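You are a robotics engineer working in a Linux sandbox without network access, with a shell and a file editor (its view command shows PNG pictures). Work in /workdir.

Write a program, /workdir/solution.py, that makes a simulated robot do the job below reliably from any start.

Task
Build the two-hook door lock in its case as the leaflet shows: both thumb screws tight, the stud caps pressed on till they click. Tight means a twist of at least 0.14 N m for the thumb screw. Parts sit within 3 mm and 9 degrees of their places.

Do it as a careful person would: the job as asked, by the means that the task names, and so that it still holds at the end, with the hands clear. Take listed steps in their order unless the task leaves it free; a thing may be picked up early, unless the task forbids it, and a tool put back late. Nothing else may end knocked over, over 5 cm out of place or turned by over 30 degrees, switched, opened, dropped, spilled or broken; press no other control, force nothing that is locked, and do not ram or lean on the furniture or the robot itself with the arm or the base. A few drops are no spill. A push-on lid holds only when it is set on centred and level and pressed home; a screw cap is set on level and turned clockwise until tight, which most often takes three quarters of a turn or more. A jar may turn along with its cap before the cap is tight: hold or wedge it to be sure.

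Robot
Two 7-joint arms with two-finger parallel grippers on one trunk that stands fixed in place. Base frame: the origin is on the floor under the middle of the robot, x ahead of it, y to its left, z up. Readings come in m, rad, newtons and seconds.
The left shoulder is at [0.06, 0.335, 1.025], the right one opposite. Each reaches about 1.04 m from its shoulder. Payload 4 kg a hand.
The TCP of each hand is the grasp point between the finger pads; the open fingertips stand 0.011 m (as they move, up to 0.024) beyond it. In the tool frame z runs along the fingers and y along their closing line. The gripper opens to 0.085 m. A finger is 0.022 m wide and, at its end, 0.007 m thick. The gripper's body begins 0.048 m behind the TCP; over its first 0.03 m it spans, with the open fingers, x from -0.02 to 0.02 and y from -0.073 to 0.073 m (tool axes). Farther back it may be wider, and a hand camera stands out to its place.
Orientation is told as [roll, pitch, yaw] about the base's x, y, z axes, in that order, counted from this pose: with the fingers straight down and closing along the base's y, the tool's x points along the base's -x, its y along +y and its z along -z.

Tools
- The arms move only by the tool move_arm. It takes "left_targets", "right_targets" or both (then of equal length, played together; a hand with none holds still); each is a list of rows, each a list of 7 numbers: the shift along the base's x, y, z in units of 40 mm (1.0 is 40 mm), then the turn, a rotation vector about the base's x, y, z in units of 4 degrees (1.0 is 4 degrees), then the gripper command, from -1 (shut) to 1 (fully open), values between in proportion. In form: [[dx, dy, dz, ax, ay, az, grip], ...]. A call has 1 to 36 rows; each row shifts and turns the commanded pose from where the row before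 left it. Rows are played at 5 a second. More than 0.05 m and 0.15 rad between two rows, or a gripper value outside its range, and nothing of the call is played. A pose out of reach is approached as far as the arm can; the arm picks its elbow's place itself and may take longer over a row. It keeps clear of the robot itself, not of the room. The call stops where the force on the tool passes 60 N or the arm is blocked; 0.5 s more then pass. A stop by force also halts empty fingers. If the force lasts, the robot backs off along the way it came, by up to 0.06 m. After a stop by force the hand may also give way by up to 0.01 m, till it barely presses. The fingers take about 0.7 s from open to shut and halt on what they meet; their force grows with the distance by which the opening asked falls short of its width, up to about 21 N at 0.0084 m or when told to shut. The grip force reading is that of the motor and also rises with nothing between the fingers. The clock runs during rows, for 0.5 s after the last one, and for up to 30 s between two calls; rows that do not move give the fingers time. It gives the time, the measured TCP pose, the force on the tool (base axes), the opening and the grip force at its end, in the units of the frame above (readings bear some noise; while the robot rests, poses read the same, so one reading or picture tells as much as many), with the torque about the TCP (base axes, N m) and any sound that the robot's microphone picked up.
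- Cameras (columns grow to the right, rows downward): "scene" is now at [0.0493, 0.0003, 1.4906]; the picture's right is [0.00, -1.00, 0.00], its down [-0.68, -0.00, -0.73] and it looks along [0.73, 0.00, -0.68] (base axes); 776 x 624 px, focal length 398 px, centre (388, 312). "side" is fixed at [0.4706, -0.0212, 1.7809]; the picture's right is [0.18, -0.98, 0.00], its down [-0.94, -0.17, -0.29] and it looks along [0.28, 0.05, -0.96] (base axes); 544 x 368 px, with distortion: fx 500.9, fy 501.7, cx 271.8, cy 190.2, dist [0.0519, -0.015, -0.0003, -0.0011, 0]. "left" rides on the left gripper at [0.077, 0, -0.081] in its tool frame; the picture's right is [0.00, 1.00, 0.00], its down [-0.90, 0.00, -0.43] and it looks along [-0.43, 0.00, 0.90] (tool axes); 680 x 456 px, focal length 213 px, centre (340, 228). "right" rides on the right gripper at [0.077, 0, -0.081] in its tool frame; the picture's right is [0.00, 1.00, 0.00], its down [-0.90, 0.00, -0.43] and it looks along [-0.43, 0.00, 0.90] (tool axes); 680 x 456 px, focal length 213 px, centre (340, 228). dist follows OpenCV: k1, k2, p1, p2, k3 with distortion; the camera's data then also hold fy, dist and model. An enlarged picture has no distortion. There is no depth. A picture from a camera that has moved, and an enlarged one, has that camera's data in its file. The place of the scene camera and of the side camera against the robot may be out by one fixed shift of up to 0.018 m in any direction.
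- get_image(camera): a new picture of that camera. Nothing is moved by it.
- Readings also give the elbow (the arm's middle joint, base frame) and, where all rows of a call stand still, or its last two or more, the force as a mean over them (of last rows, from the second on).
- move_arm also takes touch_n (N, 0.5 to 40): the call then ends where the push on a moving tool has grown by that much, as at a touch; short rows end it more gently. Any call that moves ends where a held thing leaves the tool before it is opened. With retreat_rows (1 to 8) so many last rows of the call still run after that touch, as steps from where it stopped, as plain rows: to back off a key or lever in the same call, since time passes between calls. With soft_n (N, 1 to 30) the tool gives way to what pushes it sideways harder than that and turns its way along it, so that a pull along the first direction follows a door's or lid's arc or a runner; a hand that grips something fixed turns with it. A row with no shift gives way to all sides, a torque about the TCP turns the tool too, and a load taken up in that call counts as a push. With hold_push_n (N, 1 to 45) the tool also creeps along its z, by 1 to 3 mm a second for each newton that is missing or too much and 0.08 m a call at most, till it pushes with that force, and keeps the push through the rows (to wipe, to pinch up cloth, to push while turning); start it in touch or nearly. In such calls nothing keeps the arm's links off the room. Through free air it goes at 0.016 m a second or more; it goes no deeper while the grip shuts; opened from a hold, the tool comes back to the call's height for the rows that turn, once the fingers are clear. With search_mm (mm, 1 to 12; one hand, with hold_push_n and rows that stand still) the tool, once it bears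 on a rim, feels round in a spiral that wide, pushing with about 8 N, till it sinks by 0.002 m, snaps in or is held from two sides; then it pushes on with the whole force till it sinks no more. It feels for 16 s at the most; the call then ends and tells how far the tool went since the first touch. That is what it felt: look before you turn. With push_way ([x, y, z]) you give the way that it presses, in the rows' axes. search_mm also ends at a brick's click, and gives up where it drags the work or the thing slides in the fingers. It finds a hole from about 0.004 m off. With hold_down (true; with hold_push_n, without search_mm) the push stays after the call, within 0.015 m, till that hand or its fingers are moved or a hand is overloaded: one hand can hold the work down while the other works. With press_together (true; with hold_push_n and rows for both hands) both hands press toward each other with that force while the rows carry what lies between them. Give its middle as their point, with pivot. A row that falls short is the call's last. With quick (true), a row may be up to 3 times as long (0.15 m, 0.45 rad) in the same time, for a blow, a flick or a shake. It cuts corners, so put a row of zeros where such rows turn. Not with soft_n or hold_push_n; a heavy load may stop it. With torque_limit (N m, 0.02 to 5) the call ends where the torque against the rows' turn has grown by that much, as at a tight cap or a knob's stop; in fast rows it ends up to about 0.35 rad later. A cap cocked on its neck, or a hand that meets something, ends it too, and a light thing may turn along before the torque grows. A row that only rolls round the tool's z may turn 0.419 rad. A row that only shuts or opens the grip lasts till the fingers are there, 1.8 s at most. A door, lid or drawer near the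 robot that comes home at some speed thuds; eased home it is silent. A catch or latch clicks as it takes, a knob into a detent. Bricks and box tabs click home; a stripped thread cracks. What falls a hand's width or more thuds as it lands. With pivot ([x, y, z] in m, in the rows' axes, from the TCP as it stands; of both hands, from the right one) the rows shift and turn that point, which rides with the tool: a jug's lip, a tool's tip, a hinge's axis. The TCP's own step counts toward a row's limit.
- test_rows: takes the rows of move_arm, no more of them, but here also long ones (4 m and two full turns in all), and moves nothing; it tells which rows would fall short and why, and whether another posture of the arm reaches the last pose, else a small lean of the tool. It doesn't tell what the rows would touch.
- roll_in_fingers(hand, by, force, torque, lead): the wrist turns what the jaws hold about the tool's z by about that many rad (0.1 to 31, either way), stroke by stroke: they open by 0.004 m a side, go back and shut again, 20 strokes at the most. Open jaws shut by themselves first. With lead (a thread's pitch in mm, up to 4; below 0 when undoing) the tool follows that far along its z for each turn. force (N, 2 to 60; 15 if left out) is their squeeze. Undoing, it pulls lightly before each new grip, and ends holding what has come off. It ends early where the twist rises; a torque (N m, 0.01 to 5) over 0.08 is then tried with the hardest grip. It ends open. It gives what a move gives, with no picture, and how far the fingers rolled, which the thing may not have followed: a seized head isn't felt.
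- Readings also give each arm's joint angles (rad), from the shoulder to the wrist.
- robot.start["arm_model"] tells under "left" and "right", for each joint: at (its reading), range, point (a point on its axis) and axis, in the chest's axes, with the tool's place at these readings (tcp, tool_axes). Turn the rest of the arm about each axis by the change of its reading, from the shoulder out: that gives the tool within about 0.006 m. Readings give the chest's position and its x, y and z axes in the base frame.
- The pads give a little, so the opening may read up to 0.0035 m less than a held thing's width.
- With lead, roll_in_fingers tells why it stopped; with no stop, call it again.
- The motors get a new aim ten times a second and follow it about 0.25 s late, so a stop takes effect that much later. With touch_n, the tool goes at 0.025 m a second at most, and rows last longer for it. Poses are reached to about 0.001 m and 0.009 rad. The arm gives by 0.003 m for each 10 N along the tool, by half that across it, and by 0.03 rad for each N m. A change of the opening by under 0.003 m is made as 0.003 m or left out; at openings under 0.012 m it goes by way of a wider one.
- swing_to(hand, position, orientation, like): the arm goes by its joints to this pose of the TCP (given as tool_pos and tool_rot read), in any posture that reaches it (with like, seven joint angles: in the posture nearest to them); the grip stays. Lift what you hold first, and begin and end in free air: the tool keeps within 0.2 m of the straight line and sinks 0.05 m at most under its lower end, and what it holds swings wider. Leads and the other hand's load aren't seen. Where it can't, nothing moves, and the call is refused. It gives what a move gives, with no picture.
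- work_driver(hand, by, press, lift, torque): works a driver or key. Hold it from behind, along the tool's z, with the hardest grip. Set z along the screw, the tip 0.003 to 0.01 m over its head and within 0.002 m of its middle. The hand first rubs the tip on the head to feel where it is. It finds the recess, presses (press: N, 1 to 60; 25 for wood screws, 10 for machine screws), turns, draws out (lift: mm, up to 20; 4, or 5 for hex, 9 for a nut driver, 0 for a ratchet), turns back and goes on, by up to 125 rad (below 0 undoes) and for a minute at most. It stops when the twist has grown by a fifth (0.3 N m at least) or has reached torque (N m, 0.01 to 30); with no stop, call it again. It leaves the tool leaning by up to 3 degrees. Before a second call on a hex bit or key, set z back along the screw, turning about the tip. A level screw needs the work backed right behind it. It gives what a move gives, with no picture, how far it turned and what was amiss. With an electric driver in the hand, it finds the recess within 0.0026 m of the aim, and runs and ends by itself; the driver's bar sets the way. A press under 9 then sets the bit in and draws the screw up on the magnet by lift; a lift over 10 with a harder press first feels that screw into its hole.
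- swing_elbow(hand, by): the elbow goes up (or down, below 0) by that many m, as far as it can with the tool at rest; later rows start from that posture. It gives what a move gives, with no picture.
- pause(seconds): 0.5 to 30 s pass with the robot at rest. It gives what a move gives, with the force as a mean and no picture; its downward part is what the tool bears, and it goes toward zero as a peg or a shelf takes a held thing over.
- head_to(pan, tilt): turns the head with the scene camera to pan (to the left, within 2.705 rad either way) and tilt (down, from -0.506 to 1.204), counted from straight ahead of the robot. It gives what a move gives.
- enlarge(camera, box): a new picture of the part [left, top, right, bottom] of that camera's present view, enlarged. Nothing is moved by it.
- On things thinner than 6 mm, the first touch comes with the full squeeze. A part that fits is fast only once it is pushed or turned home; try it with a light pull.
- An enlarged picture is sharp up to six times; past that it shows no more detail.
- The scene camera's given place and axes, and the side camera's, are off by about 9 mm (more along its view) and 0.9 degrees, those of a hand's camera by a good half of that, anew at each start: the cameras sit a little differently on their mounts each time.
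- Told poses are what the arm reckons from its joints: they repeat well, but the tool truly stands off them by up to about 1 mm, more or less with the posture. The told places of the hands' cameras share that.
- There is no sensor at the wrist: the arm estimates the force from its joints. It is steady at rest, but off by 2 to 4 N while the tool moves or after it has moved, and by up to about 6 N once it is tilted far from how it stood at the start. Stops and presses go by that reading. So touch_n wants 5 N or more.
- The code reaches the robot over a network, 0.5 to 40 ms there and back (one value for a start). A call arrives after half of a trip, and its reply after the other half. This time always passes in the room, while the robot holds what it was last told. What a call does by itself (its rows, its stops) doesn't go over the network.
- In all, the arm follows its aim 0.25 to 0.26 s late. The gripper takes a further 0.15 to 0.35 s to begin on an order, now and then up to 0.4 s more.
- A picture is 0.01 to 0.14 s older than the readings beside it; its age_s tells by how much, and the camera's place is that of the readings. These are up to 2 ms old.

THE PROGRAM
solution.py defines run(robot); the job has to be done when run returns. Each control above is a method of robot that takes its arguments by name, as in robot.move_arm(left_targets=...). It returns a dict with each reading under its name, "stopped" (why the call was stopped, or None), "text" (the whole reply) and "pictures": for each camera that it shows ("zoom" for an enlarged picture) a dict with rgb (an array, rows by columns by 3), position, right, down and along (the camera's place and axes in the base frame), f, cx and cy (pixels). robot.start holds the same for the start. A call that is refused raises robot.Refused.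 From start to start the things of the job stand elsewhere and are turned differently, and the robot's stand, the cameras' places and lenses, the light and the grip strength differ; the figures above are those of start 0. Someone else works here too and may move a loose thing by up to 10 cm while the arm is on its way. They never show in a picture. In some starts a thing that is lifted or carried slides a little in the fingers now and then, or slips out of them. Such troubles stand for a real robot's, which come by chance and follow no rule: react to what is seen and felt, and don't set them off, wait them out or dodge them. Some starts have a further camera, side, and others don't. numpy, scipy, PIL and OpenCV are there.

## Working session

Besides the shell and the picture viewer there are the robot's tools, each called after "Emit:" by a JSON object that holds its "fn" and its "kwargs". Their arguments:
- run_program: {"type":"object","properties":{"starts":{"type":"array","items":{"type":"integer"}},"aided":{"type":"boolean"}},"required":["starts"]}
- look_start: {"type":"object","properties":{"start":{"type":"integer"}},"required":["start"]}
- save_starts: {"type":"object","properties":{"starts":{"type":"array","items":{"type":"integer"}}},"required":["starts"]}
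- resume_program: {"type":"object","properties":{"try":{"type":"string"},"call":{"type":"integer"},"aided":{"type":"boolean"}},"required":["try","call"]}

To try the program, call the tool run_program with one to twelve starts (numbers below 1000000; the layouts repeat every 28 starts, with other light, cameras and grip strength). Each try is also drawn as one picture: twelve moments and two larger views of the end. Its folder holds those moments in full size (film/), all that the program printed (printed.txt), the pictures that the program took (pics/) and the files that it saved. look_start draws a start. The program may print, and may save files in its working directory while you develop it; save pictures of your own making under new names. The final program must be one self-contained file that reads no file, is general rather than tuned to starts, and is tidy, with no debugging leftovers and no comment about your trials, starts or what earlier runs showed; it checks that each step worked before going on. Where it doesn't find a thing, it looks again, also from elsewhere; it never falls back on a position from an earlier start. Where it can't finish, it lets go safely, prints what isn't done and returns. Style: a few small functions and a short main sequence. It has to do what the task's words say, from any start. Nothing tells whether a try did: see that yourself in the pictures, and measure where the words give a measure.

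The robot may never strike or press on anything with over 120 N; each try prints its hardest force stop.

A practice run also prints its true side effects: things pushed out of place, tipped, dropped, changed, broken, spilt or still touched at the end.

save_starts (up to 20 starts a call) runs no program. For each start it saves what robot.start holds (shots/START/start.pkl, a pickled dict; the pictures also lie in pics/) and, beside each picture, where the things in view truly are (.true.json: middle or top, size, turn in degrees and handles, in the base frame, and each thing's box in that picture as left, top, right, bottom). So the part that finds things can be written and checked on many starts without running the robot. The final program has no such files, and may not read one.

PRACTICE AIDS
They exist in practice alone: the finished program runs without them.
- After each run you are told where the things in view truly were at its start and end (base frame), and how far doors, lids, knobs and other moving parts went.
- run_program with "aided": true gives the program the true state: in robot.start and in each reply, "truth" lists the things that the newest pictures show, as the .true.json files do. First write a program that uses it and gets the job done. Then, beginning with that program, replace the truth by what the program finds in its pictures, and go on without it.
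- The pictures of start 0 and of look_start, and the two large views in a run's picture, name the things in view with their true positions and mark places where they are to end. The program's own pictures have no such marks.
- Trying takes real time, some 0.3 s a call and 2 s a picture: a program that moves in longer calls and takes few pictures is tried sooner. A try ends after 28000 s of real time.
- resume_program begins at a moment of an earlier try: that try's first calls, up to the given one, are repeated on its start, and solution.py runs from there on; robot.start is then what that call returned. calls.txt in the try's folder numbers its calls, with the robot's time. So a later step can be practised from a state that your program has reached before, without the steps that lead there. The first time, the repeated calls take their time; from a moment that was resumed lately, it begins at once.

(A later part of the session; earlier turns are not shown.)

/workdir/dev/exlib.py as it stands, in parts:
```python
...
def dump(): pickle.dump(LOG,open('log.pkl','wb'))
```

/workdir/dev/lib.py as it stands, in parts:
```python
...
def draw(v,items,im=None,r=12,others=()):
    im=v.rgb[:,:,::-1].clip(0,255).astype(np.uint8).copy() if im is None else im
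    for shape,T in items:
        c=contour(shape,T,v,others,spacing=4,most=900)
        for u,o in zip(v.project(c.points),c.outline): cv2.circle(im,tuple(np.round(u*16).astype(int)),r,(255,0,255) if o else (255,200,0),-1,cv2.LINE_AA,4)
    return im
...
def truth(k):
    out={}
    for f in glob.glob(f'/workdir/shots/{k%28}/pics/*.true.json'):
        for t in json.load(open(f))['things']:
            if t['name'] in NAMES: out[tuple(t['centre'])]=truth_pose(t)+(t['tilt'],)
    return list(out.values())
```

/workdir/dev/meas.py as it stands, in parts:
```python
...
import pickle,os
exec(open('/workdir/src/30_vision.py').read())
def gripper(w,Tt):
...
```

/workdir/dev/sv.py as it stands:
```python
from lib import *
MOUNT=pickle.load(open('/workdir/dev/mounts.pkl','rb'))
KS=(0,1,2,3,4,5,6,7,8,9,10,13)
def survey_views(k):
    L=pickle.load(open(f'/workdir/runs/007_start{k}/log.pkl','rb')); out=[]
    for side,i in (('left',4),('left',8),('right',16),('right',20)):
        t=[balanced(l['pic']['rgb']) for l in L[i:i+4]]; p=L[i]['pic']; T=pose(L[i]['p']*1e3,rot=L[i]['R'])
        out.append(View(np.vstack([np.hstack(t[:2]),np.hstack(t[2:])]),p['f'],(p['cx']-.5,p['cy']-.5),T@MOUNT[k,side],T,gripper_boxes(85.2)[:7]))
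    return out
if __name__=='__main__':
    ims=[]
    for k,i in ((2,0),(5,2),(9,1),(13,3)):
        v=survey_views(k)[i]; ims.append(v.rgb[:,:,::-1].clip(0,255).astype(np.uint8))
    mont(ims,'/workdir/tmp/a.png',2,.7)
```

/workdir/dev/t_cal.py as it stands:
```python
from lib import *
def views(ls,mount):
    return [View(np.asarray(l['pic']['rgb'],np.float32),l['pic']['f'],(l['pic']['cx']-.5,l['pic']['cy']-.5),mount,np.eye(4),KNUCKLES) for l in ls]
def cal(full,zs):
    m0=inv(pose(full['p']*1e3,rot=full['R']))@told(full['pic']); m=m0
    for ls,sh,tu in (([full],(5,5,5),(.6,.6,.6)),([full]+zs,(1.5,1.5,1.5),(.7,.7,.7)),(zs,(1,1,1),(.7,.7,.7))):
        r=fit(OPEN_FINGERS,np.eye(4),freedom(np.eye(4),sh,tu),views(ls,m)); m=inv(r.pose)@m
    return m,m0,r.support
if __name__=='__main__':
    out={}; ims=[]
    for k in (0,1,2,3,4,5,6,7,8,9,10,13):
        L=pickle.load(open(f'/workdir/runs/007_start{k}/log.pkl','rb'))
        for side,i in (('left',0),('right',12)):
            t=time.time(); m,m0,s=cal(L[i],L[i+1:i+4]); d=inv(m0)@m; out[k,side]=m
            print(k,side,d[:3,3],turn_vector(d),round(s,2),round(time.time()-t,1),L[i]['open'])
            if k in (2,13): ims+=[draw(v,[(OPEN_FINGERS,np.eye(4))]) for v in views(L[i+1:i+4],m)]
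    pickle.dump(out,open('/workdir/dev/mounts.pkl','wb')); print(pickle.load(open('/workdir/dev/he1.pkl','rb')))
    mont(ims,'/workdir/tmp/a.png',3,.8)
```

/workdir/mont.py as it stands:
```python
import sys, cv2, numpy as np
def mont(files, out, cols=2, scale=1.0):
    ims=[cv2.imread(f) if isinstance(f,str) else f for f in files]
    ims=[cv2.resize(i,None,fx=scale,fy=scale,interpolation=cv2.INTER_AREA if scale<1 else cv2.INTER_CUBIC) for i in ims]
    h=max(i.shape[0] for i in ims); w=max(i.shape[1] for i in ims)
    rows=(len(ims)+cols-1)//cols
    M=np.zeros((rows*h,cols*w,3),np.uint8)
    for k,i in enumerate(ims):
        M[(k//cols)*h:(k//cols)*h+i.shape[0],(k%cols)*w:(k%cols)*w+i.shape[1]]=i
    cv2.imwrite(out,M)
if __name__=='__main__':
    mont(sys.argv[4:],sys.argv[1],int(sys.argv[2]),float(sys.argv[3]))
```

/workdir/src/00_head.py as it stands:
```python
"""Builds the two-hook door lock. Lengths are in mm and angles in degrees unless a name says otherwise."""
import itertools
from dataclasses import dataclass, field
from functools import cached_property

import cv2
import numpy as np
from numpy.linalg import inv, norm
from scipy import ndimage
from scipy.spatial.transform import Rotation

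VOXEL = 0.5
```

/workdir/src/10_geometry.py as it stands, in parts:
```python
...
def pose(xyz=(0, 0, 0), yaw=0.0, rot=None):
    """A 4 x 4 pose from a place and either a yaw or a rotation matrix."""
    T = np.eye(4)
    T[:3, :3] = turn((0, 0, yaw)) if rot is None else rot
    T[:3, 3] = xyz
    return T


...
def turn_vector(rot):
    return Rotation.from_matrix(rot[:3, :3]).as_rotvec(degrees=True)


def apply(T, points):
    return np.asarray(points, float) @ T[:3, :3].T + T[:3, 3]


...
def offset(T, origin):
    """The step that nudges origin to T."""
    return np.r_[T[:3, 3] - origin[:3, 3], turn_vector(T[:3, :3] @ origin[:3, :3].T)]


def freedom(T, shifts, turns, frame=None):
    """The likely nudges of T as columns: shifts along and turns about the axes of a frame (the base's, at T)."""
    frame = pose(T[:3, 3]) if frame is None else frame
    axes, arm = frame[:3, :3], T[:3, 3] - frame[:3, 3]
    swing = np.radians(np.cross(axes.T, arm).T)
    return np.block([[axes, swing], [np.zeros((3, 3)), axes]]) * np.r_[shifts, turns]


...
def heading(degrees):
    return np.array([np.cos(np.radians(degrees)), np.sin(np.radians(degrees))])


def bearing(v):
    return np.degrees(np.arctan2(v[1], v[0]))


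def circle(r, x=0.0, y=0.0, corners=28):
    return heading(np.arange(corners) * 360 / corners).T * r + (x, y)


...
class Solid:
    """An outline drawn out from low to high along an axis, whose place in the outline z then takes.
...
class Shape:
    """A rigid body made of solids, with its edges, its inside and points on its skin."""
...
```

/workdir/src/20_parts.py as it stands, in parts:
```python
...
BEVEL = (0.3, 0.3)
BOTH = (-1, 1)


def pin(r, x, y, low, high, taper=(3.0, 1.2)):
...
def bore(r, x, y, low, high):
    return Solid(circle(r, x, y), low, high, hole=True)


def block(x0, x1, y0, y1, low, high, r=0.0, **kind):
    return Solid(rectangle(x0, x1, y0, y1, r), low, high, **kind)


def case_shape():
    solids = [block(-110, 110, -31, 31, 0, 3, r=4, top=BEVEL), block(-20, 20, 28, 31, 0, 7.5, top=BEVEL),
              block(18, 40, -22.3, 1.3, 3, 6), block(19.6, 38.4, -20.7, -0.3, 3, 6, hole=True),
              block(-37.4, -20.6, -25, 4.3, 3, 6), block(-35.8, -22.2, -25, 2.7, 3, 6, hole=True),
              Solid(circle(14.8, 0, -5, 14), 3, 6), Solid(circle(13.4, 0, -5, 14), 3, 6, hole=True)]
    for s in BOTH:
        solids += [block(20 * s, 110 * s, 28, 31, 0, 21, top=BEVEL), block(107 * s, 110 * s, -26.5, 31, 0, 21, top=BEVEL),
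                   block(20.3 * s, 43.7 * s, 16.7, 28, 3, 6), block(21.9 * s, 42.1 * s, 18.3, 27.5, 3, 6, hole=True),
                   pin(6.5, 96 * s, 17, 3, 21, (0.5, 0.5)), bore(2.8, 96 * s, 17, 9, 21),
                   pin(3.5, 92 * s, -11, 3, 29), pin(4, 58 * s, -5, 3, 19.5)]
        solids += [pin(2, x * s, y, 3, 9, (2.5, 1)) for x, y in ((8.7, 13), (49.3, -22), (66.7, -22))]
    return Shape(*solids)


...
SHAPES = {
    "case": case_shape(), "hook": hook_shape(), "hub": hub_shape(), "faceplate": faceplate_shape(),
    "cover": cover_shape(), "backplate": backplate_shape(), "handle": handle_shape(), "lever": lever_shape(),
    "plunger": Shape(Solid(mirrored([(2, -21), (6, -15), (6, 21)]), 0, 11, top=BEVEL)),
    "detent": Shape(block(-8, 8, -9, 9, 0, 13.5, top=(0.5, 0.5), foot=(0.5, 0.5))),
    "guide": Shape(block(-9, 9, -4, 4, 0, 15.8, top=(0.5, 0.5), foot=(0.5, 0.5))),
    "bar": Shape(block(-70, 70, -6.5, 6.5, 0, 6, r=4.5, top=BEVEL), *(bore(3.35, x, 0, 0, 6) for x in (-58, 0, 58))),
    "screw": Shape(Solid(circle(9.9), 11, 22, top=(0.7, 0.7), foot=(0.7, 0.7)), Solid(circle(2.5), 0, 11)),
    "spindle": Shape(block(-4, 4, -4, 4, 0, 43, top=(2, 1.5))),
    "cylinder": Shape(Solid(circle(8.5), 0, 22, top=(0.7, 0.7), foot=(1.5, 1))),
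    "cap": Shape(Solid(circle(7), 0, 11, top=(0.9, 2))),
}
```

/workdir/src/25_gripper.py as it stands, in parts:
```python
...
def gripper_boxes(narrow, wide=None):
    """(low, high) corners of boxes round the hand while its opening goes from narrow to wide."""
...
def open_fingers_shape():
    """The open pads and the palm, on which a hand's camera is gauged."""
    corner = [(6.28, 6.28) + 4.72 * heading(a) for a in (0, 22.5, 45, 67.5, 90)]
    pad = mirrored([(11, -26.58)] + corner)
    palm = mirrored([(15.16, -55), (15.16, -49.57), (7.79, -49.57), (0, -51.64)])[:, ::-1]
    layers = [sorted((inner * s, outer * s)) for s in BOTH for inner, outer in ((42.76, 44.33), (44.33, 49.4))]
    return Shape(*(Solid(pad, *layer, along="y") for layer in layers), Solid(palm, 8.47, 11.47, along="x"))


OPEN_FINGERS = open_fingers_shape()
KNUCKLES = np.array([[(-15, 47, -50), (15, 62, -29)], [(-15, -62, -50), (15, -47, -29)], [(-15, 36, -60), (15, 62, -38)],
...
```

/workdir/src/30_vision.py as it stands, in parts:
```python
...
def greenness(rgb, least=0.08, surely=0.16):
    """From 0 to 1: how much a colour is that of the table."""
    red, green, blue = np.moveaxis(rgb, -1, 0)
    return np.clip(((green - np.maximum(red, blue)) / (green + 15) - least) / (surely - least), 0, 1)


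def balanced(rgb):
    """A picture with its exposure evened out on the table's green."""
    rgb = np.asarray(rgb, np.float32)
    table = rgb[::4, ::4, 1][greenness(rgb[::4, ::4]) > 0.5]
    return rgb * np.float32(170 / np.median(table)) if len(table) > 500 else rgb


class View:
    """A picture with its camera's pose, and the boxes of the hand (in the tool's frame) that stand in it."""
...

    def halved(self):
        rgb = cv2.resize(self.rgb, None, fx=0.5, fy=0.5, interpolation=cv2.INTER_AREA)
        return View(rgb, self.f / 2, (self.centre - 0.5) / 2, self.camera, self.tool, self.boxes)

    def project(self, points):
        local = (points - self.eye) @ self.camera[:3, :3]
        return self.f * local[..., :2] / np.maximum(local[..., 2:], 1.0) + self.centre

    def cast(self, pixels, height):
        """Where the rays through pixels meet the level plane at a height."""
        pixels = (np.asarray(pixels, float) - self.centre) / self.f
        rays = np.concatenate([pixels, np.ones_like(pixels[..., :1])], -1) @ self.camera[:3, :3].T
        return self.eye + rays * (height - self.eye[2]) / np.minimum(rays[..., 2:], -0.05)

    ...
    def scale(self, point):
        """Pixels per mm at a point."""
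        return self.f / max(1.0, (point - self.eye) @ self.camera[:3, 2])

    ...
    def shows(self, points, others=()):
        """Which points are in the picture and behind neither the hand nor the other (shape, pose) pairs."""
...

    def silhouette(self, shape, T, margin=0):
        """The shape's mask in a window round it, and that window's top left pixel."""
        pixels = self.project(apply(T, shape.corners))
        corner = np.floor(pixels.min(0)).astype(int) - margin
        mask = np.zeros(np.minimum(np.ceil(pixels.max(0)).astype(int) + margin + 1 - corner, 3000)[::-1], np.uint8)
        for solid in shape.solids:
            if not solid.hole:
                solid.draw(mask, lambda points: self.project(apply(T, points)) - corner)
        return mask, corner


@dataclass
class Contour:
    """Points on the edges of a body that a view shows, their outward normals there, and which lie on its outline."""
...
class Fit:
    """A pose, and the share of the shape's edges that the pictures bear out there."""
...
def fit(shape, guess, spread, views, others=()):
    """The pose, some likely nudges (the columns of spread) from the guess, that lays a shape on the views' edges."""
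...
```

View /workdir/tmp/a.png

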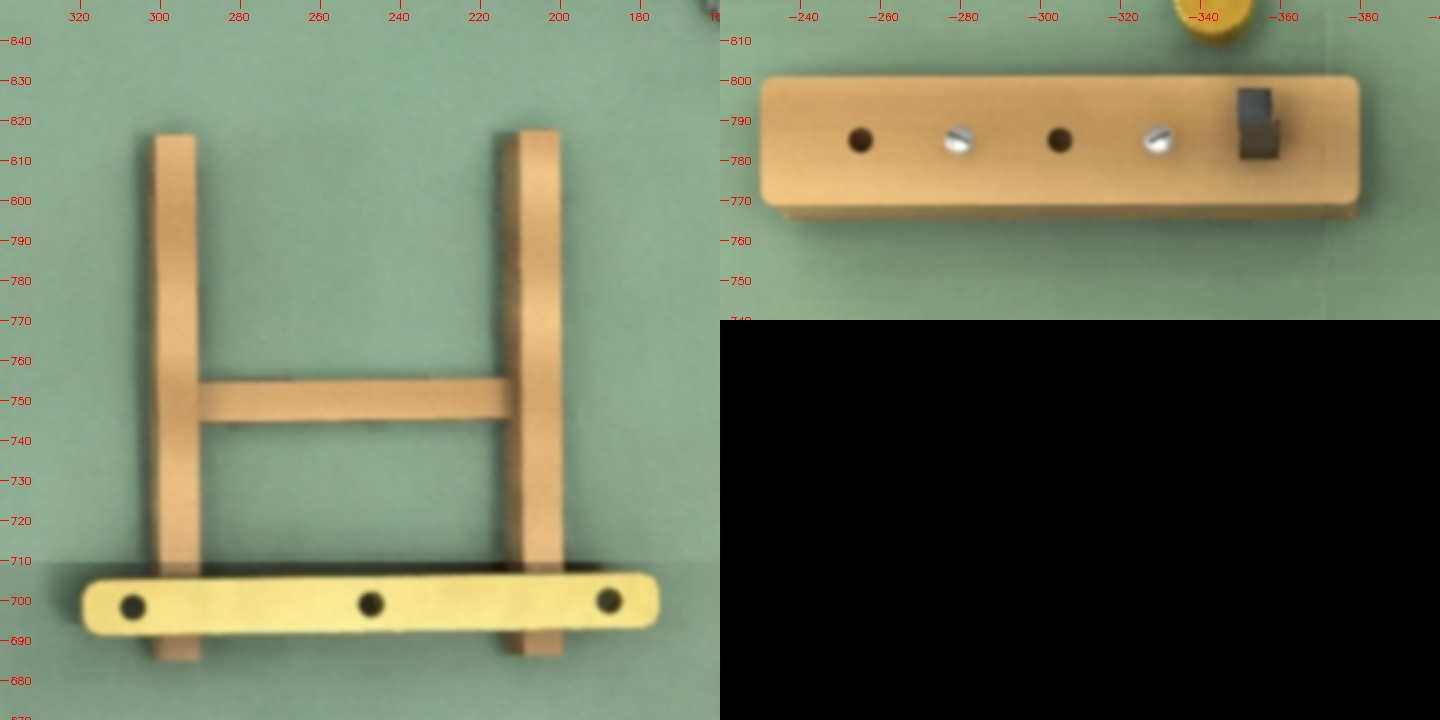

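```bash
cd /workdir/dev && cat > t_cal2.py <<'E'
from sv import *
import t_cal, sv
src=open('/workdir/src/25_gripper.py').read()
logs={k:pickle.load(open(f'/workdir/runs/007_start{k}/log.pkl','rb')) for k in KS}
for k in KS:
    for i,l in enumerate(logs[k]):
        if i%12>=4: l['pic']=None
# target: rotation residual from survey fits
TR={}
for k in KS:
    V=survey_views(k)
    for side,vs in (('left',V[:2]),('right',V[2:])):
        P=[]
        for v in vs:
            for name,T,tilt in truth(k):
                S=SHAPES[name]
                if tilt or not v.shows(apply(T,S.corners)).all(): continue
                f=fit(S,T,freedom(T,(2,2,0),(0,0,2)),[v])
                if f.support>.55: P.append((v.tool,v.project(apply(f.pose,S.middle)),apply(T,S.middle),v.f,v.centre))
        TR[k,side]=P
def resid(m,P):
    E=[]
    for tool,u,X,f,c in P:
        cam=tool@m; r=cam[:3,:3]@np.r_[(u-c)/f,1]; E.append((cam[:3,3]+r*(X[2]-cam[2,3])/r[2]-X)[:2])
    return np.median(E,0)
for dx,dz in ((0,0),(.3,0),(-.3,0),(0,.3),(0,-.3)):
    s=src.replace('8.47, 11.47',f'8.47, {11.47+dx}').replace('-49.57',f'{-49.57+dz}').replace('-51.64',f'{-51.64+dz}')
    g=dict(globals()); exec(s,g); t_cal.OPEN_FINGERS=g['OPEN_FINGERS']; E=[];D=[];S=[]
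    for k in KS:
        L=logs[k]
        for side,i in (('left',0),('right',12)):
            m,m0,su=t_cal.cal(L[i],L[i+1:i+4]); E.append(resid(m,TR[k,side])); d=inv(m0)@m; D.append(np.r_[d[:3,3],turn_vector(d)]); S.append(su)
    print(dx,dz,np.mean(E,0),np.std(E,0),np.mean(D,0),np.mean(S))
E
python t_cal2.py
```

```text
0 0 [ 1.78 -0.2 ] [0.93 0.63] [ 0.36  0.35 -1.35  0.36 -0.04 -0.02] 0.868712620759311
0.3 0 [ 0.78 -0.21] [1.07 0.62] [ 0.36 -0.03 -1.19  0.15 -0.04 -0.01] 0.8744097932810745
-0.3 0 [ 2.76 -0.21] [0.79 0.64] [ 0.36  0.73 -1.51  0.57 -0.04 -0.02] 0.8508947897161652
0 0.3 [ 0.01 -0.18] [1.01 0.6 ] [ 0.36 -0.33 -1.03 -0.01 -0.04 -0.02] 0.8822891632582869
0 -0.3 [ 3.26 -0.22] [0.74 0.66] [ 0.36  0.96 -1.66  0.68 -0.04 -0.01] 0.8123769673733681
```

```bash
cd /workdir && sed -i 's/-49.57/-49.27/g; s/-51.64/-51.34/' src/25_gripper.py && cd dev && python t_cal.py >/dev/null && cat > t_rs2.py <<'E'
from sv import *
for H in (16,18,20,22,24):
  for W in (16,):
    S=Shape(block(-75,75,-W,W,0,H,r=3,top=(.5,.5)),*(bore(3.1,x,0,0,H) for x in (-50,0,50))); R=[]
    for k in KS[::2]:
        T=[T for n,T,t in truth(k) if n=='spindle'][0]; T=pose((T[0,3],T[1,3]+50,740),-90)
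        f=fit(S,T,freedom(T,(2,2,0),(0,0,1)),survey_views(k)[2:]); R.append(np.r_[offset(f.pose,T)[:2],f.support])
    print('stand',H,W,np.mean(R,0))
for c,ln,hc in ((45.5,65,6),(45,65,6),(45,65,8),(45,65,4),(45,65,10),(45,66,6)):
    S=Shape(block(-c+5,c-5,-5,5,0,hc),*(block((c-5)*s,(c+5)*s,-ln,ln,0,10) for s in BOTH)); R=[]
    for k in (7,9):
        B=[T for n,T,t in truth(k) if n=='bar'][0]; T=B@pose((0,52,-10))
        f=fit(S,T,freedom(T,(3,3,0),(0,0,2)),survey_views(k)[:2],[(SHAPES['bar'],B)]); R.append(np.r_[offset(f.pose,T)[:2],f.support])
    print('rack',c,ln,hc,np.mean(R,0))
E
python t_rs2.py
```

```text
stand 16 16 [ 0.9  -0.23  0.56]
stand 18 16 [ 0.4  -0.28  0.68]
stand 20 16 [-0.09  0.03  0.61]
stand 22 16 [-0.83 -0.12  0.47]
stand 24 16 [-1.74  0.05  0.46]
rack 45.5 65 6 [ 1.39 -0.38  0.5 ]
rack 45 65 6 [ 1.39 -0.31  0.57]
rack 45 65 8 [ 1.12 -0.33  0.52]
rack 45 65 4 [ 1.63 -0.33  0.61]
rack 45 65 10 [ 1.26 -0.38  0.51]
rack 45 66 6 [ 1.41 -0.3   0.53]
```

```bash
cd /workdir && python - <<'E'
s=open('src/20_parts.py').read()
s=s.replace('''              Solid(circle(14.8, 0, -5, 14), 3, 6), Solid(circle(13.4, 0, -5, 14), 3, 6, hole=True)]''','''              Solid(np.r_[14.8 * ring, 13.4 * ring[::-1]] + (0, -5), 3, 6)]''')
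s=s.replace('''def case_shape():
''','''def case_shape():
    ring = heading(np.linspace(129, 411, 12)).T
''')
s=s.replace('''    "cylinder": Shape(Solid(circle(8.5), 0, 22, top=(0.7, 0.7), foot=(1.5, 1))),''','''    "cylinder": Shape(Solid(circle(8.5), 0, 22, top=(0.7, 0.7), foot=(1.5, 1)), block(-0.8, 0.8, -4.5, 4.5, 21, 22, hole=True)),''')
s=s.replace('''    "cap": Shape(Solid(circle(7), 0, 11, top=(0.9, 2))),
''','''    "cap": Shape(Solid(circle(7), 0, 11, top=(0.9, 2))),
    "rack": Shape(block(-40, 40, -5, 5, 0, 4), block(40, 50, -65, 65, 0, 10), block(-50, -40, -65, 65, 0, 10)),
    "stand": Shape(block(-75, 75, -16, 16, 0, 18.5, r=3, top=(0.5, 0.5)), *(bore(3.1, x, 0, 4, 18.5) for x in STAND_HOLES)),
''').replace('''BOTH = (-1, 1)
''','''BOTH = (-1, 1)
STAND_HOLES = (-50, 0, 50)
''')
open('src/20_parts.py','w').write(s)
s=open('src/30_vision.py').read()
a=s.index('    def halved'); b=s.index('    def project')
s=s[:a]+s[b:]
a=s.index('    def silhouette'); b=s.index('@dataclass\nclass Contour')
s=s[:a]+'''    def silhouette(self, shape, T, margin=0, zoom=1.0):
        """The shape's mask in a window round it, and that window's top left pixel."""
        pixels = zoom * self.project(apply(T, shape.corners))
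        corner = np.floor(pixels.min(0)).astype(int) - margin
        mask = np.zeros(np.minimum(np.ceil(pixels.max(0)).astype(int) + margin + 1 - corner, 3000)[::-1], np.uint8)
        for solid in shape.solids:
            if not solid.hole:
                solid.draw(mask, lambda points: zoom * self.project(apply(T, points)) - corner)
        return mask, corner


'''+s[b:]
open('src/30_vision.py','w').write(s)
E
mkdir -p tmp; cd dev; cat > t_cyl.py <<'E'
from lib import *
L=pickle.load(open('/workdir/runs/004_start0/log.pkl','rb')); ims=[]
for i in (111,113,115,117,127,129,131,133,176,178,218,220):
    im=L[i]['pic']['rgb'][:,:,::-1]; ims.append(im[60:400,170:510])
mont(ims,'/workdir/tmp/a.png',4,1)
E
python t_cyl.py
```

```text
(no output)
```

View /workdir/tmp/a.png

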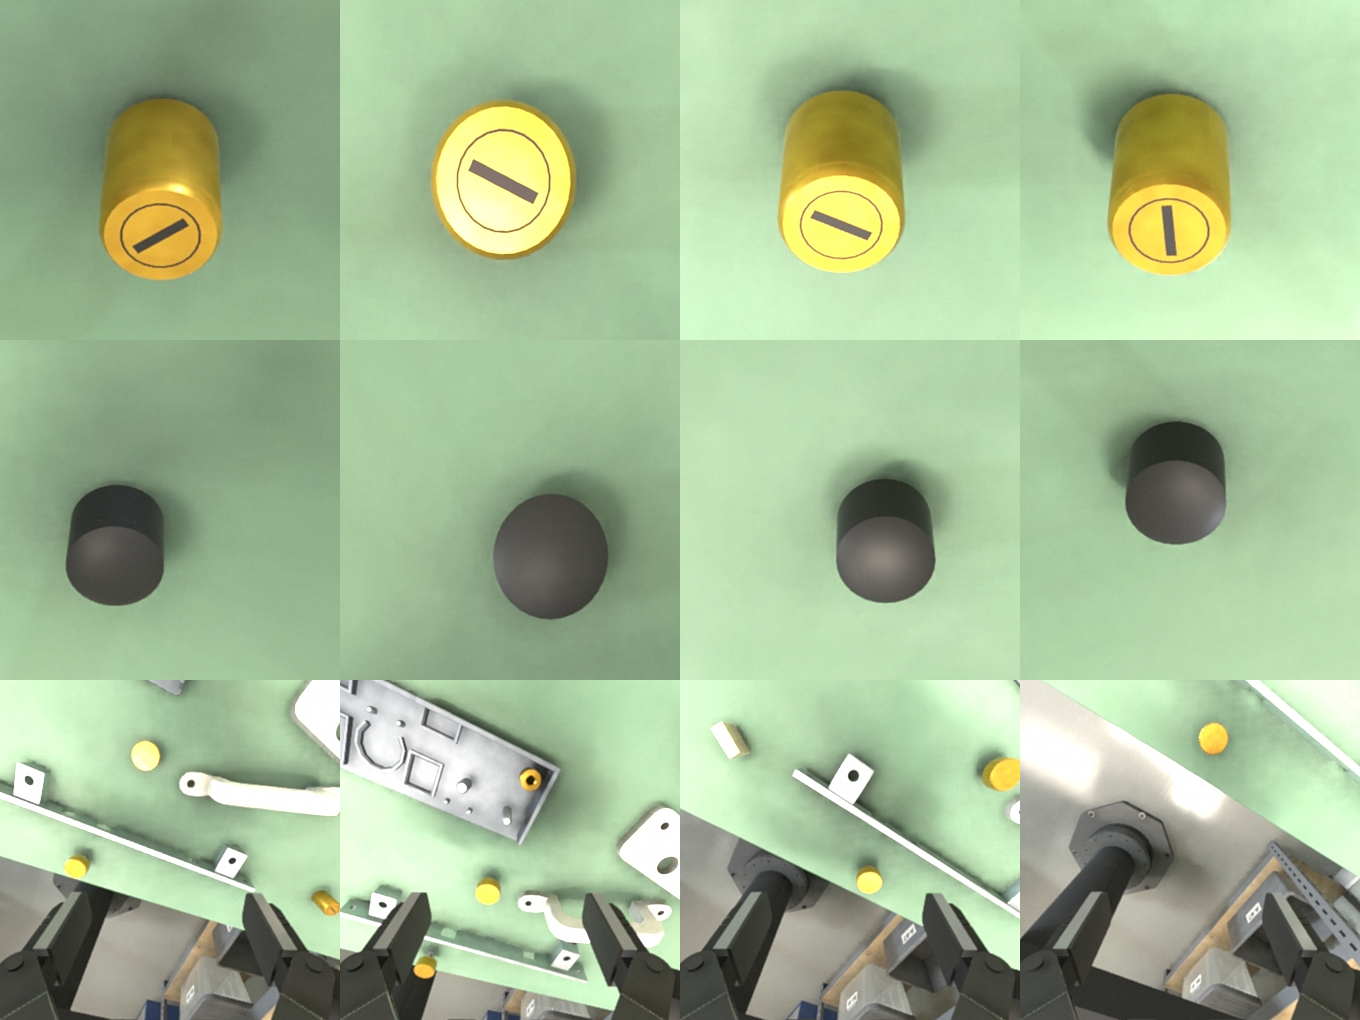

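```bash
cd /workdir/dev; cat > t_sc.py <<'E'
from lib import *
from scipy.optimize import minimize
L=pickle.load(open('/workdir/runs/004_start0/log.pkl','rb')); M=pickle.load(open('mounts.pkl','rb'))
def vw(i):
    l=L[i]; T=pose(l['p']*1e3,rot=l['R']); p=l['pic']
    return View(balanced(p['rgb']),p['f'],(p['cx']-.5,p['cy']-.5),T@M[0,l['side']],T,gripper_boxes(85.2)[:7])
def start(v,z):
    g=greenness(v.smooth)<.5; n,lab,st,c=cv2.connectedComponentsWithStats(g.astype(np.uint8)); k=1+np.argmin([norm(c[j]-(340,228))+1e3*(st[j,4]<3000) for j in range(1,n)])
    P=v.cast(c[k],740.5+z); return pose((P[0],P[1],740.5))
def scan(mk,p0,idx,z,steps):
    V=[vw(i) for i in idx]; Ts=[start(v,z) for v in V]; p=np.array(p0,float)
    def ev(p):
        S=mk(p); F=[fit(S,T,freedom(T,(1,1,.01),(0,0,0)),[v]) for v,T in zip(V,Ts)]; return np.mean([f.support for f in F]),[f.pose for f in F]
    for _ in range(2): b,Ts=ev(p)
    for st in steps:
        for j in range(len(p)):
            for s in (1,-1):
                while True:
                    q=p.copy(); q[j]+=s*st; e,Tq=ev(q)
                    if e<=b: break
                    p,b,Ts=q,e,Tq
    print(p,b,[T[:2,3] for T in Ts]); return [draw(v,[(mk(p),T)])[30:430,140:540] for v,T in zip(V,Ts)]
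ims=scan(lambda p:Shape(Solid(circle(p[0]),p[1],p[2],top=(p[3],p[3]),foot=(p[3],p[3])),Solid(circle(p[4]),0,p[1],foot=(p[5],p[6]))),[9.9,11,22,.7,2.5,1.5,1],(175,177,179,181,217,219,221,223),14,(.5,.2,.1))
ims+=scan(lambda p:Shape(Solid(circle(p[0]),0,p[1]),),[7,10],(127,129,131,133),5,(.5,.2,.1))
mont(ims,'/workdir/tmp/a.png',4,.9)
E
python t_sc.py
```

```text
[ 9.9 11.5 22.   0.7  3.   2.1  1. ] 0.5810483161799058 [array([670.52, -91.57]), array([670.37, -91.64]), array([670.32, -91.67]), array([659.16, -91.64]), array([559.04, -61.32]), array([553.91, -66.39]), array([559.36, -61.74]), array([559.47, -61.67])]
[ 7.  10.2] 0.9133638041427671 [array([ 771.53, -391.52]), array([ 771.68, -391.3 ]), array([ 770.94, -391.64]), array([ 771.33, -390.85])]
```

View /workdir/tmp/a.png

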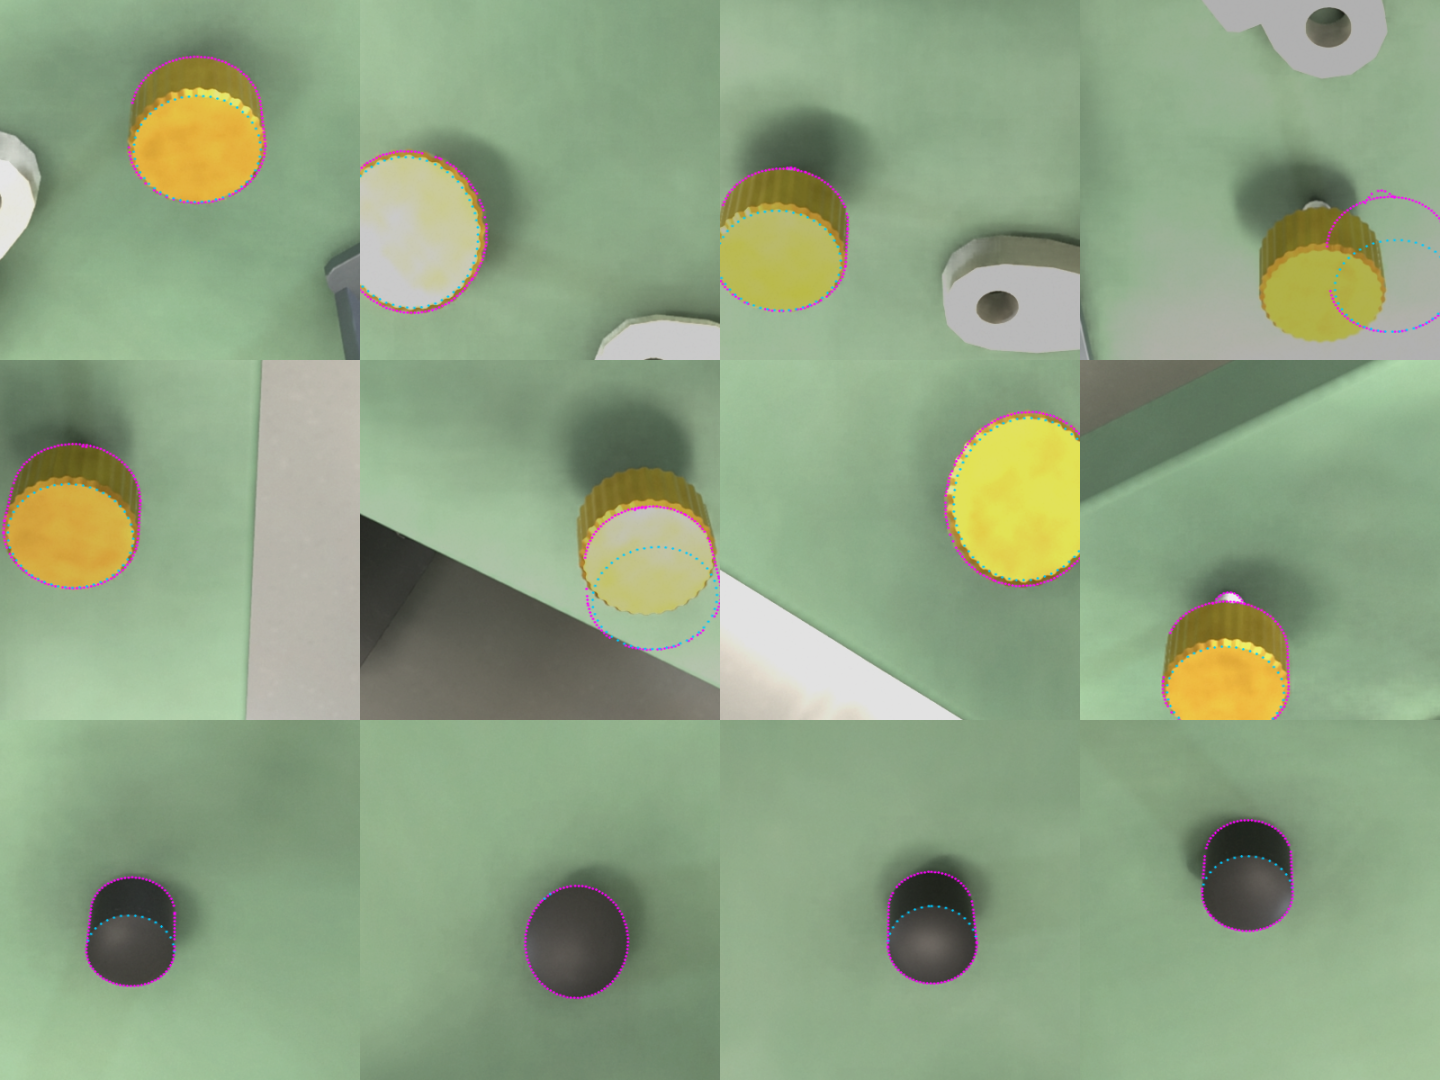

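```bash
cd /workdir && python - <<'E'
s=open('src/20_parts.py').read()
s=s.replace('''Solid(circle(9.9), 11, 22, top=(0.7, 0.7), foot=(0.7, 0.7)), Solid(circle(2.5), 0, 11))''','''Solid(circle(9.9), 11.5, 22, top=(0.7, 0.7), foot=(0.7, 0.7)), Solid(circle(3), 0, 11.5, foot=(2, 1)))''')
s=s.replace('''Solid(circle(7), 0, 11, top=(0.9, 2))''','''Solid(circle(7), 0, 10.2)''')
s=s.replace('block(-0.8, 0.8, -4.5, 4.5, 21, 22, hole=True)','block(-0.7, 0.7, -4, 4, 21, 22, hole=True)')
open('src/20_parts.py','w').write(s)
E
cat > src/22_kinds.py <<'E'
# ---------------------------------------------------------------- the kinds of parts, and the leaflet's steps

@dataclass(frozen=True)
class Grip:
    """Two opposite faces of a part: their distance, the bearing of the line between them (None for a round part),
    and their extent along the pads and in height. shifts are the places of the pads' middle along the faces."""
    width: float
    across: float
    span: tuple
    heights: tuple
    centre: tuple = (0, 0)
    shifts: tuple = (0,)
    cost: float = 0.0


@dataclass(frozen=True)
class Kind:
    """How many there are, their colour, the least turn that leaves one the same, and how high over its seat it enters."""
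    name: str
    count: int
    tone: str
    period: int
    entry: float = 0.0
    grips: tuple = ()

    @property
    def shape(self):
        return SHAPES[self.name]


ROUND = 30
CRANK_PIN = Grip(5, None, (-1, 1), (9, 14), (0, 17), cost=5)
KINDS = {kind.name: kind for kind in (
    Kind("case", 1, "grey", 360, 0, (Grip(62, 90, (-19, 19), (0, 3)),)),
    Kind("plunger", 1, "brass", 360, 3, (Grip(12, 0, (-17, 17), (0, 11), (0, 2), (0, -7, 7)),)),
    Kind("detent", 1, "red", 180, 3, (Grip(16, 0, (-9, 9), (0, 13), shifts=(0, -6, 6)),
                                      Grip(18, 90, (-8, 8), (0, 13), shifts=(0, -6, 6)))),
    Kind("guide", 2, "pale", 180, 18, (Grip(18, 0, (-4, 4), (0, 15), shifts=(0, -9, 9)),
                                       Grip(8, 90, (-9, 9), (0, 15), shifts=(0, -6, 6)))),
    Kind("hub", 1, "brass", 360, 6, (Grip(23.8, 0, (-2, 2), (0, 9), shifts=(0, -5, 5)),
                                     Grip(34.8, 90, (-1, 1), (0, 9), (0, 5.6), cost=1), CRANK_PIN)),
    Kind("hook", 2, "grey", 360, 16.5, (Grip(22, 0, (-2, 2), (0, 9), shifts=(0, -5, 5)), CRANK_PIN)),
    Kind("bar", 1, "brass", 180, 8, (Grip(13, 90, (-40, 40), (0, 6), shifts=(0, -8, 8)),)),
    Kind("faceplate", 1, "grey", 360, 26, (Grip(4, 90, (-22, 22), (0, 18), (0, -18), (0, -7, 7)),)),
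    Kind("cover", 1, "grey", 360, 8, (Grip(58, 90, (-40, 40), (0, 3), shifts=(0, -8, 8)),
                                      *(Grip(6, None, (-1, 1), (3, 25), (62 * s, 16), cost=8) for s in BOTH))),
    Kind("screw", 2, "brass", ROUND, 11, (Grip(19.8, None, (-1, 1), (12, 21)),)),
    Kind("backplate", 1, "pale", 360, 25, (Grip(48, 90, (-40, 40), (0, 9), shifts=(0, -12, 12)),)),
    Kind("spindle", 1, "black", 90, 30, (Grip(8, 0, (-4, 4), (22, 41)), Grip(8, 90, (-4, 4), (22, 41)))),
    Kind("lever", 1, "black", 360, 13, (Grip(19, 90, (-1, 1), (0, 15), shifts=(0, -5, 5)),
                                        Grip(40.5, 0, (-1, 1), (0, 15), (10.75, 0), cost=2))),
    Kind("cylinder", 1, "brass", 180, 9, (Grip(17, None, (-1, 1), (2, 21)),)),
    Kind("handle", 1, "pale", 180, 16, (Grip(14, 90, (-29, 29), (30, 41), shifts=(0, -10, 10)),)),
    Kind("cap", 2, "black", ROUND, 8, (Grip(14, None, (-1, 1), (0, 10)),)),
    Kind("rack", 1, "brass", 180), Kind("stand", 1, "brass", 180))}

# The parts in the leaflet's order, each with its seat in the case's frame.
LEAFLET = [("plunger", -29, -19, 3), ("detent", 29, -10.5, 3), ("guide", -32, 23, 3), ("guide", 32, 23, 3),
           ("hub", 0, -5, 3), ("hook", -58, -5, 3), ("hook", 58, -5, 3), ("bar", 0, 12, 12), ("faceplate", 0, -11, 3),
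           ("cover", 0, 2, 21), ("screw", -96, 17, 12.5), ("screw", 96, 17, 12.5), ("backplate", 0, 5, 24),
           ("spindle", 0, -5, 3), ("lever", 0, -5, 33), ("cylinder", -32, -3, 24), ("handle", 0, 18, 33),
           ("cap", -62, 18, 41), ("cap", 62, 18, 41)]


@dataclass(eq=False)
class Thing:
    kind: Kind
    pose: np.ndarray

    @property
    def body(self):
        return self.kind.shape, self.pose

    @property
    def middle(self):
        return apply(self.pose, self.kind.shape.middle)

    @property
    def skin(self):
        return apply(self.pose, self.kind.shape.skin)
E
cat > src/35_survey.py <<'E'
# ---------------------------------------------------------------- finding the things on the table

TABLE = 740.0


def tones(rgb):
    """For each tone of part, how well each pixel's colour suits it."""
    red, green, blue = np.moveaxis(rgb, -1, 0)
    warm, ruddy = (red - blue) / (red + blue + 30) > 0.19, (red - green) / (red + green + 30) > 0.21
    glare, dark = rgb.min(-1) > 150, rgb.max(-1) < 110
    suits = {"brass": warm & ~ruddy | glare, "red": ruddy, "black": dark & ~warm, "grey": ~warm, "pale": ~warm & ~dark}
    return {tone: np.where(fits, 1, 0.4).astype(np.float32) for tone, fits in suits.items()}


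def grown(mask, by):
    return cv2.dilate(mask.astype(np.uint8), cv2.getStructuringElement(cv2.MORPH_ELLIPSE, (2 * by + 1,) * 2)) > 0


def window(image, corner, size):
    """A part of an image, with zeros where it reaches beyond."""
    shift = np.float32([[1, 0, -corner[0]], [0, 1, -corner[1]]])
    return cv2.warpAffine(image, shift, (int(size[0]), int(size[1])), flags=cv2.INTER_NEAREST)


def stencil(mask, rim):
    """Weights that give the contrast between a mask and the rim round it."""
    ring = grown(mask, rim) & (mask == 0)
    return (0.5 * mask / max(1, mask.sum()) - 0.5 * ring / max(1, ring.sum())).astype(np.float32)


class Scan:
    """A view of the table, split into its green, the stuff on it that is yet to be named, and the rest."""

    def __init__(self, view):
        self.view, self.tones = view, tones(view.smooth)
        self.scale = view.scale(view.cast(view.centre, TABLE))
        self.green = greenness(view.smooth) > 0.5
        hand = np.zeros(self.green.shape, np.uint8)
        for box in view.boxes:
            corners = view.project(apply(view.tool, list(itertools.product(*box.T))))
            cv2.fillConvexPoly(hand, cv2.convexHull(corners.astype(np.int32)), 1)
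        wide = 2 * int(55 * self.scale) + 1
        rest = np.pad(~self.green, wide, constant_values=True).astype(np.uint8)
        beyond = cv2.morphologyEx(rest, cv2.MORPH_OPEN, np.ones((wide, wide), np.uint8))[wide:-wide, wide:-wide]
        self.stuff = ~self.green & ~grown(hand | beyond, 3)

    def account_for(self, thing):
        mask, corner = self.view.silhouette(*thing.body, margin=8)
        self.stuff &= window(grown(mask, int(2 * self.scale)).astype(np.uint8), -corner, self.view.size) == 0

    def blobs(self):
        """The patches of stuff as (area in square mm, box, centre), largest first."""
        solid = cv2.morphologyEx(self.stuff.astype(np.uint8), cv2.MORPH_OPEN, np.ones((3, 3), np.uint8))
        _, _, stats, centres = cv2.connectedComponentsWithStats(grown(solid, 2).astype(np.uint8))
        blobs = [(s[4] / self.view.scale(self.view.cast(c, TABLE)) ** 2, s[:4], c) for s, c in zip(stats[1:], centres[1:])]
        return sorted((b for b in blobs if b[0] > 110), key=lambda b: -b[0])

    def evidence(self, kind, corner, size):
        """In a window: 1 for stuff of the kind's colour, down to -1 for the table."""
        stuff, green = (window(mask.astype(np.uint8), corner, size) for mask in (self.stuff, self.green))
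        return stuff * (2 * window(self.tones[kind.tone], corner, size) - 1) - green

    def contrast(self, kind, T):
        mask, corner = self.view.silhouette(kind.shape, T, margin=8)
        return np.sum(self.evidence(kind, corner, mask.shape[::-1]) * stencil(mask, int(2 * self.scale) + 1))

    def match(self, kind, rest, box, centre):
        """The contrast and pose at which a kind, resting in one way, best covers a blob."""
        shape, view = kind.shape, self.view
        middle = apply(rest, shape.middle)
        spot = view.cast(centre, TABLE + middle[2])
        radius = shape.radius * view.scale(spot)
        zoom, pad = min(1.0, (14 + shape.radius / 6) / radius), int(radius) + 12
        corner = box[:2] - pad
        evidence = self.evidence(kind, corner, box[2:] + 2 * pad)
        evidence = cv2.resize(evidence, None, fx=zoom, fy=zoom, interpolation=cv2.INTER_AREA)
        best = (-1, None)
        for yaw in np.arange(0, kind.period, 30 if kind.period == ROUND else 5 if shape.radius > 60 else 12):
            T = pose(spot, yaw) @ pose(-middle) @ rest
            mask, at = view.silhouette(shape, T, margin=3, zoom=zoom)
            if np.all(np.less_equal(mask.shape, evidence.shape)):
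                _, score, _, found = cv2.minMaxLoc(cv2.matchTemplate(evidence, stencil(mask, 2), cv2.TM_CCORR))
                if score > best[0]:
                    moved = view.cast(centre + corner + (found - at + 0.5) / zoom - 0.5, spot[2])
                    best = (score, pose(moved - spot) @ T)
        return best


def likeness(kind, guess, scans, others):
    """How well the scans that show it bear out a kind near a guessed pose, and the pose that the best of them gives."""
    shape, results = kind.shape, []
    large, middle = shape.radius > 60, apply(guess, shape.middle)
    spread = freedom(guess, (2.5, 2.5, 4 * large), (2 * large, 2 * large, 2.5 if large else 7), pose(middle))
    for scan in scans:
        shown = scan.view.shows(apply(guess, shape.skin[::len(shape.skin) // 40 + 1])).mean()
        if shown > 0.5:
            found = fit(shape, guess, spread, [scan.view], others)
            results.append((shown ** 4, (found.support + scan.contrast(kind, found.pose)) / 2, found.pose))
    if not results:
        return Fit(guess, 0.0)
    weights, scores, poses = zip(*results)
    return Fit(poses[np.argmax(np.multiply(weights, scores))], np.average(scores, weights=weights))


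def name_blob(blob, scan, scans, kinds, others, crowd):
    """Fits of the kinds that a blob may be, or be a part of where it is up to crowd times their size."""
    area, box, centre = blob
    matches = []
    for kind in kinds:
        rest = pose((0, 0, 8 if kind.name in ("bar", "cover") else 0))
        spot = scan.view.cast(centre, TABLE)
        size = grown(scan.view.silhouette(kind.shape, pose(spot) @ rest, 2)[0], 2).sum() / scan.view.scale(spot) ** 2
        if 0.45 < area / size < (12 if kind.shape.radius > 60 else crowd):
            matches.append((*scan.match(kind, rest, box, centre), kind))
    least = max([0.4] + [score - 0.2 for score, _, _ in matches])
    return {kind: likeness(kind, T, scans, others) for score, T, kind in matches if score > least}


def spindle_in(stand, scans):
    fits = [likeness(KINDS["spindle"], stand.pose @ pose((x, 0, 4)), scans, [stand.body]) for x in STAND_HOLES]
    return max(fits, key=lambda found: found.support)


def find_things(scans, wanted, known):
    """The things that the scans show besides the known ones; wanted lists the kind of each that there should be."""
    sightings, bodies = [], []

    def note(fits):
        kind = max(fits, key=lambda kind: fits[kind].support)
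        thing = Thing(kind, fits[kind].pose)
        sightings.append(fits)
        bodies.append(thing.body)
        for scan in scans:
            scan.account_for(thing)
        return thing

    for scan, thing in itertools.product(scans, known):
        scan.account_for(thing)
    for least, crowd in ((0.66, 1.7), (0.58, 1.7), (0.5, 4), (0.4, 4)):
        sure = [max(fits, key=lambda kind: fits[kind].support) for fits in sightings]
        kinds = [kind for kind in dict.fromkeys(wanted) if sure.count(kind) < wanted.count(kind)]
        for scan in scans:
            for blob in scan.blobs():
                x, y, width, height = blob[1]
                if scan.stuff[y:y + height, x:x + width].sum() < 0.4 * blob[0] * scan.scale ** 2:
                    continue
                fits = name_blob(blob, scan, scans, kinds, [], crowd)
                if fits and max(found.support for found in fits.values()) > least:
                    thing = note(fits)
                    if thing.kind.name == "stand" and KINDS["spindle"] in wanted:
                        note({KINDS["spindle"]: spindle_in(thing, scans)})
    scores = np.array([[fits[kind].support if kind in fits else 0 for kind in wanted] for fits in sightings])
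    pairs = zip(*linear_sum_assignment(scores.reshape(-1, len(wanted)), maximize=True))
    find_things.log = sightings
    return [Thing(wanted[k], sightings[i][wanted[k]].pose) for i, k in pairs if scores[i, k] > 0.35]
E
sed -i 's/^from scipy.spatial.transform/from scipy.optimize import linear_sum_assignment\nfrom scipy.spatial.transform/' src/00_head.py
cat > dev/t_sv.py <<'E'
from sv import *
ALL=[k for k in KINDS.values() for _ in range(k.count)]
def check(k,things):
    msg=[]
    for n,T,tilt in truth(k):
        c=[t for t in things if t.kind.name==n]; m=apply(T,SHAPES[n].middle)
        if not c: msg.append(f'MISSING {n}'); continue
        t=min(c,key=lambda t:norm(t.middle-m)); P=KINDS[n].period
        dy=(bearing(t.pose[:3,0])-bearing(T[:3,0])+P/2)%P-P/2
        if norm(t.middle-m)>3.5 or abs(dy)>5 and n!='cylinder': msg.append(f'{n} off {(t.middle-m).round(1)} {dy:.0f}')
    for n in ('screw','cap','rack','stand'):
        if sum(t.kind.name==n for t in things)!=KINDS[n].count: msg.append('COUNT '+n)
    return msg
if __name__=='__main__':
    out={}
    for k in [int(a) for a in sys.argv[1:]] or KS:
        V=survey_views(k); t0=time.time(); scans=[Scan(v) for v in V]; things=find_things(scans,ALL,[]); out[k]=[(t.kind.name,t.pose) for t in things]
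        print(k,f'{time.time()-t0:.0f}s',len(find_things.log),check(k,things))
        if len(sys.argv)>1:
            for f in find_things.log:
                b=max(f.values(),key=lambda x:x.support); print('   ',b.pose[:3,3].round(),' '.join(f'{a.name}:{b.support:.2f}' for a,b in sorted(f.items(),key=lambda x:-x[1].support)))
            ims=[]
            for v,s in zip(V,scans):
                im=draw(v,[t.body for t in things if v.shows(t.middle[None])[0]]); im[s.stuff]=(0,0,255); ims.append(im)
            mont(ims,'/workdir/tmp/a.png',2,.7)
    if len(sys.argv)==1: pickle.dump(out,open('/workdir/dev/found.pkl','wb'))
E
cd dev && python t_sv.py 2
```

```text
2 12s 22 ['cover off [ 3.  -1.4  1. ] 180', 'backplate off [-0.9 -0.2  2.9] -180']
    [700. 104. 751.] bar:0.71 cover:0.71 case:0.45
    [ 702. -152.  740.] case:0.72
    [639. 218. 740.] hook:0.70
    [544.  59. 740.] plunger:0.72 hub:0.38
    [ 613. -149.  740.] hub:0.75
    [ 796. -153.  740.] screw:0.82 hub:0.24
    [602. -92. 740.] detent:0.71
    [ 634. -230.  740.] guide:0.70
    [ 809. -249.  740.] cap:0.88
    [756. 199. 748.] cover:0.71 bar:0.56 case:0.46
    [ 784. -405.  741.] stand:0.78 backplate:0.71
    [ 784. -455.  745.] spindle:0.43
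    [ 593. -400.  741.] handle:0.74
    [ 542. -338.  740.] lever:0.85
    [ 641. -416.  740.] screw:0.72 hub:0.33
    [ 671. -503.  740.] cap:0.89
    [ 722. -393.  742.] backplate:0.71
    [ 826. -532.  740.] cylinder:0.81 screw:0.52 hub:0.38
    [639.  58. 740.] hook:0.66
    [640. -19. 740.] guide:0.62
    [749.  96. 739.] rack:0.49
    [ 540. -126.  742.] faceplate:0.50
```

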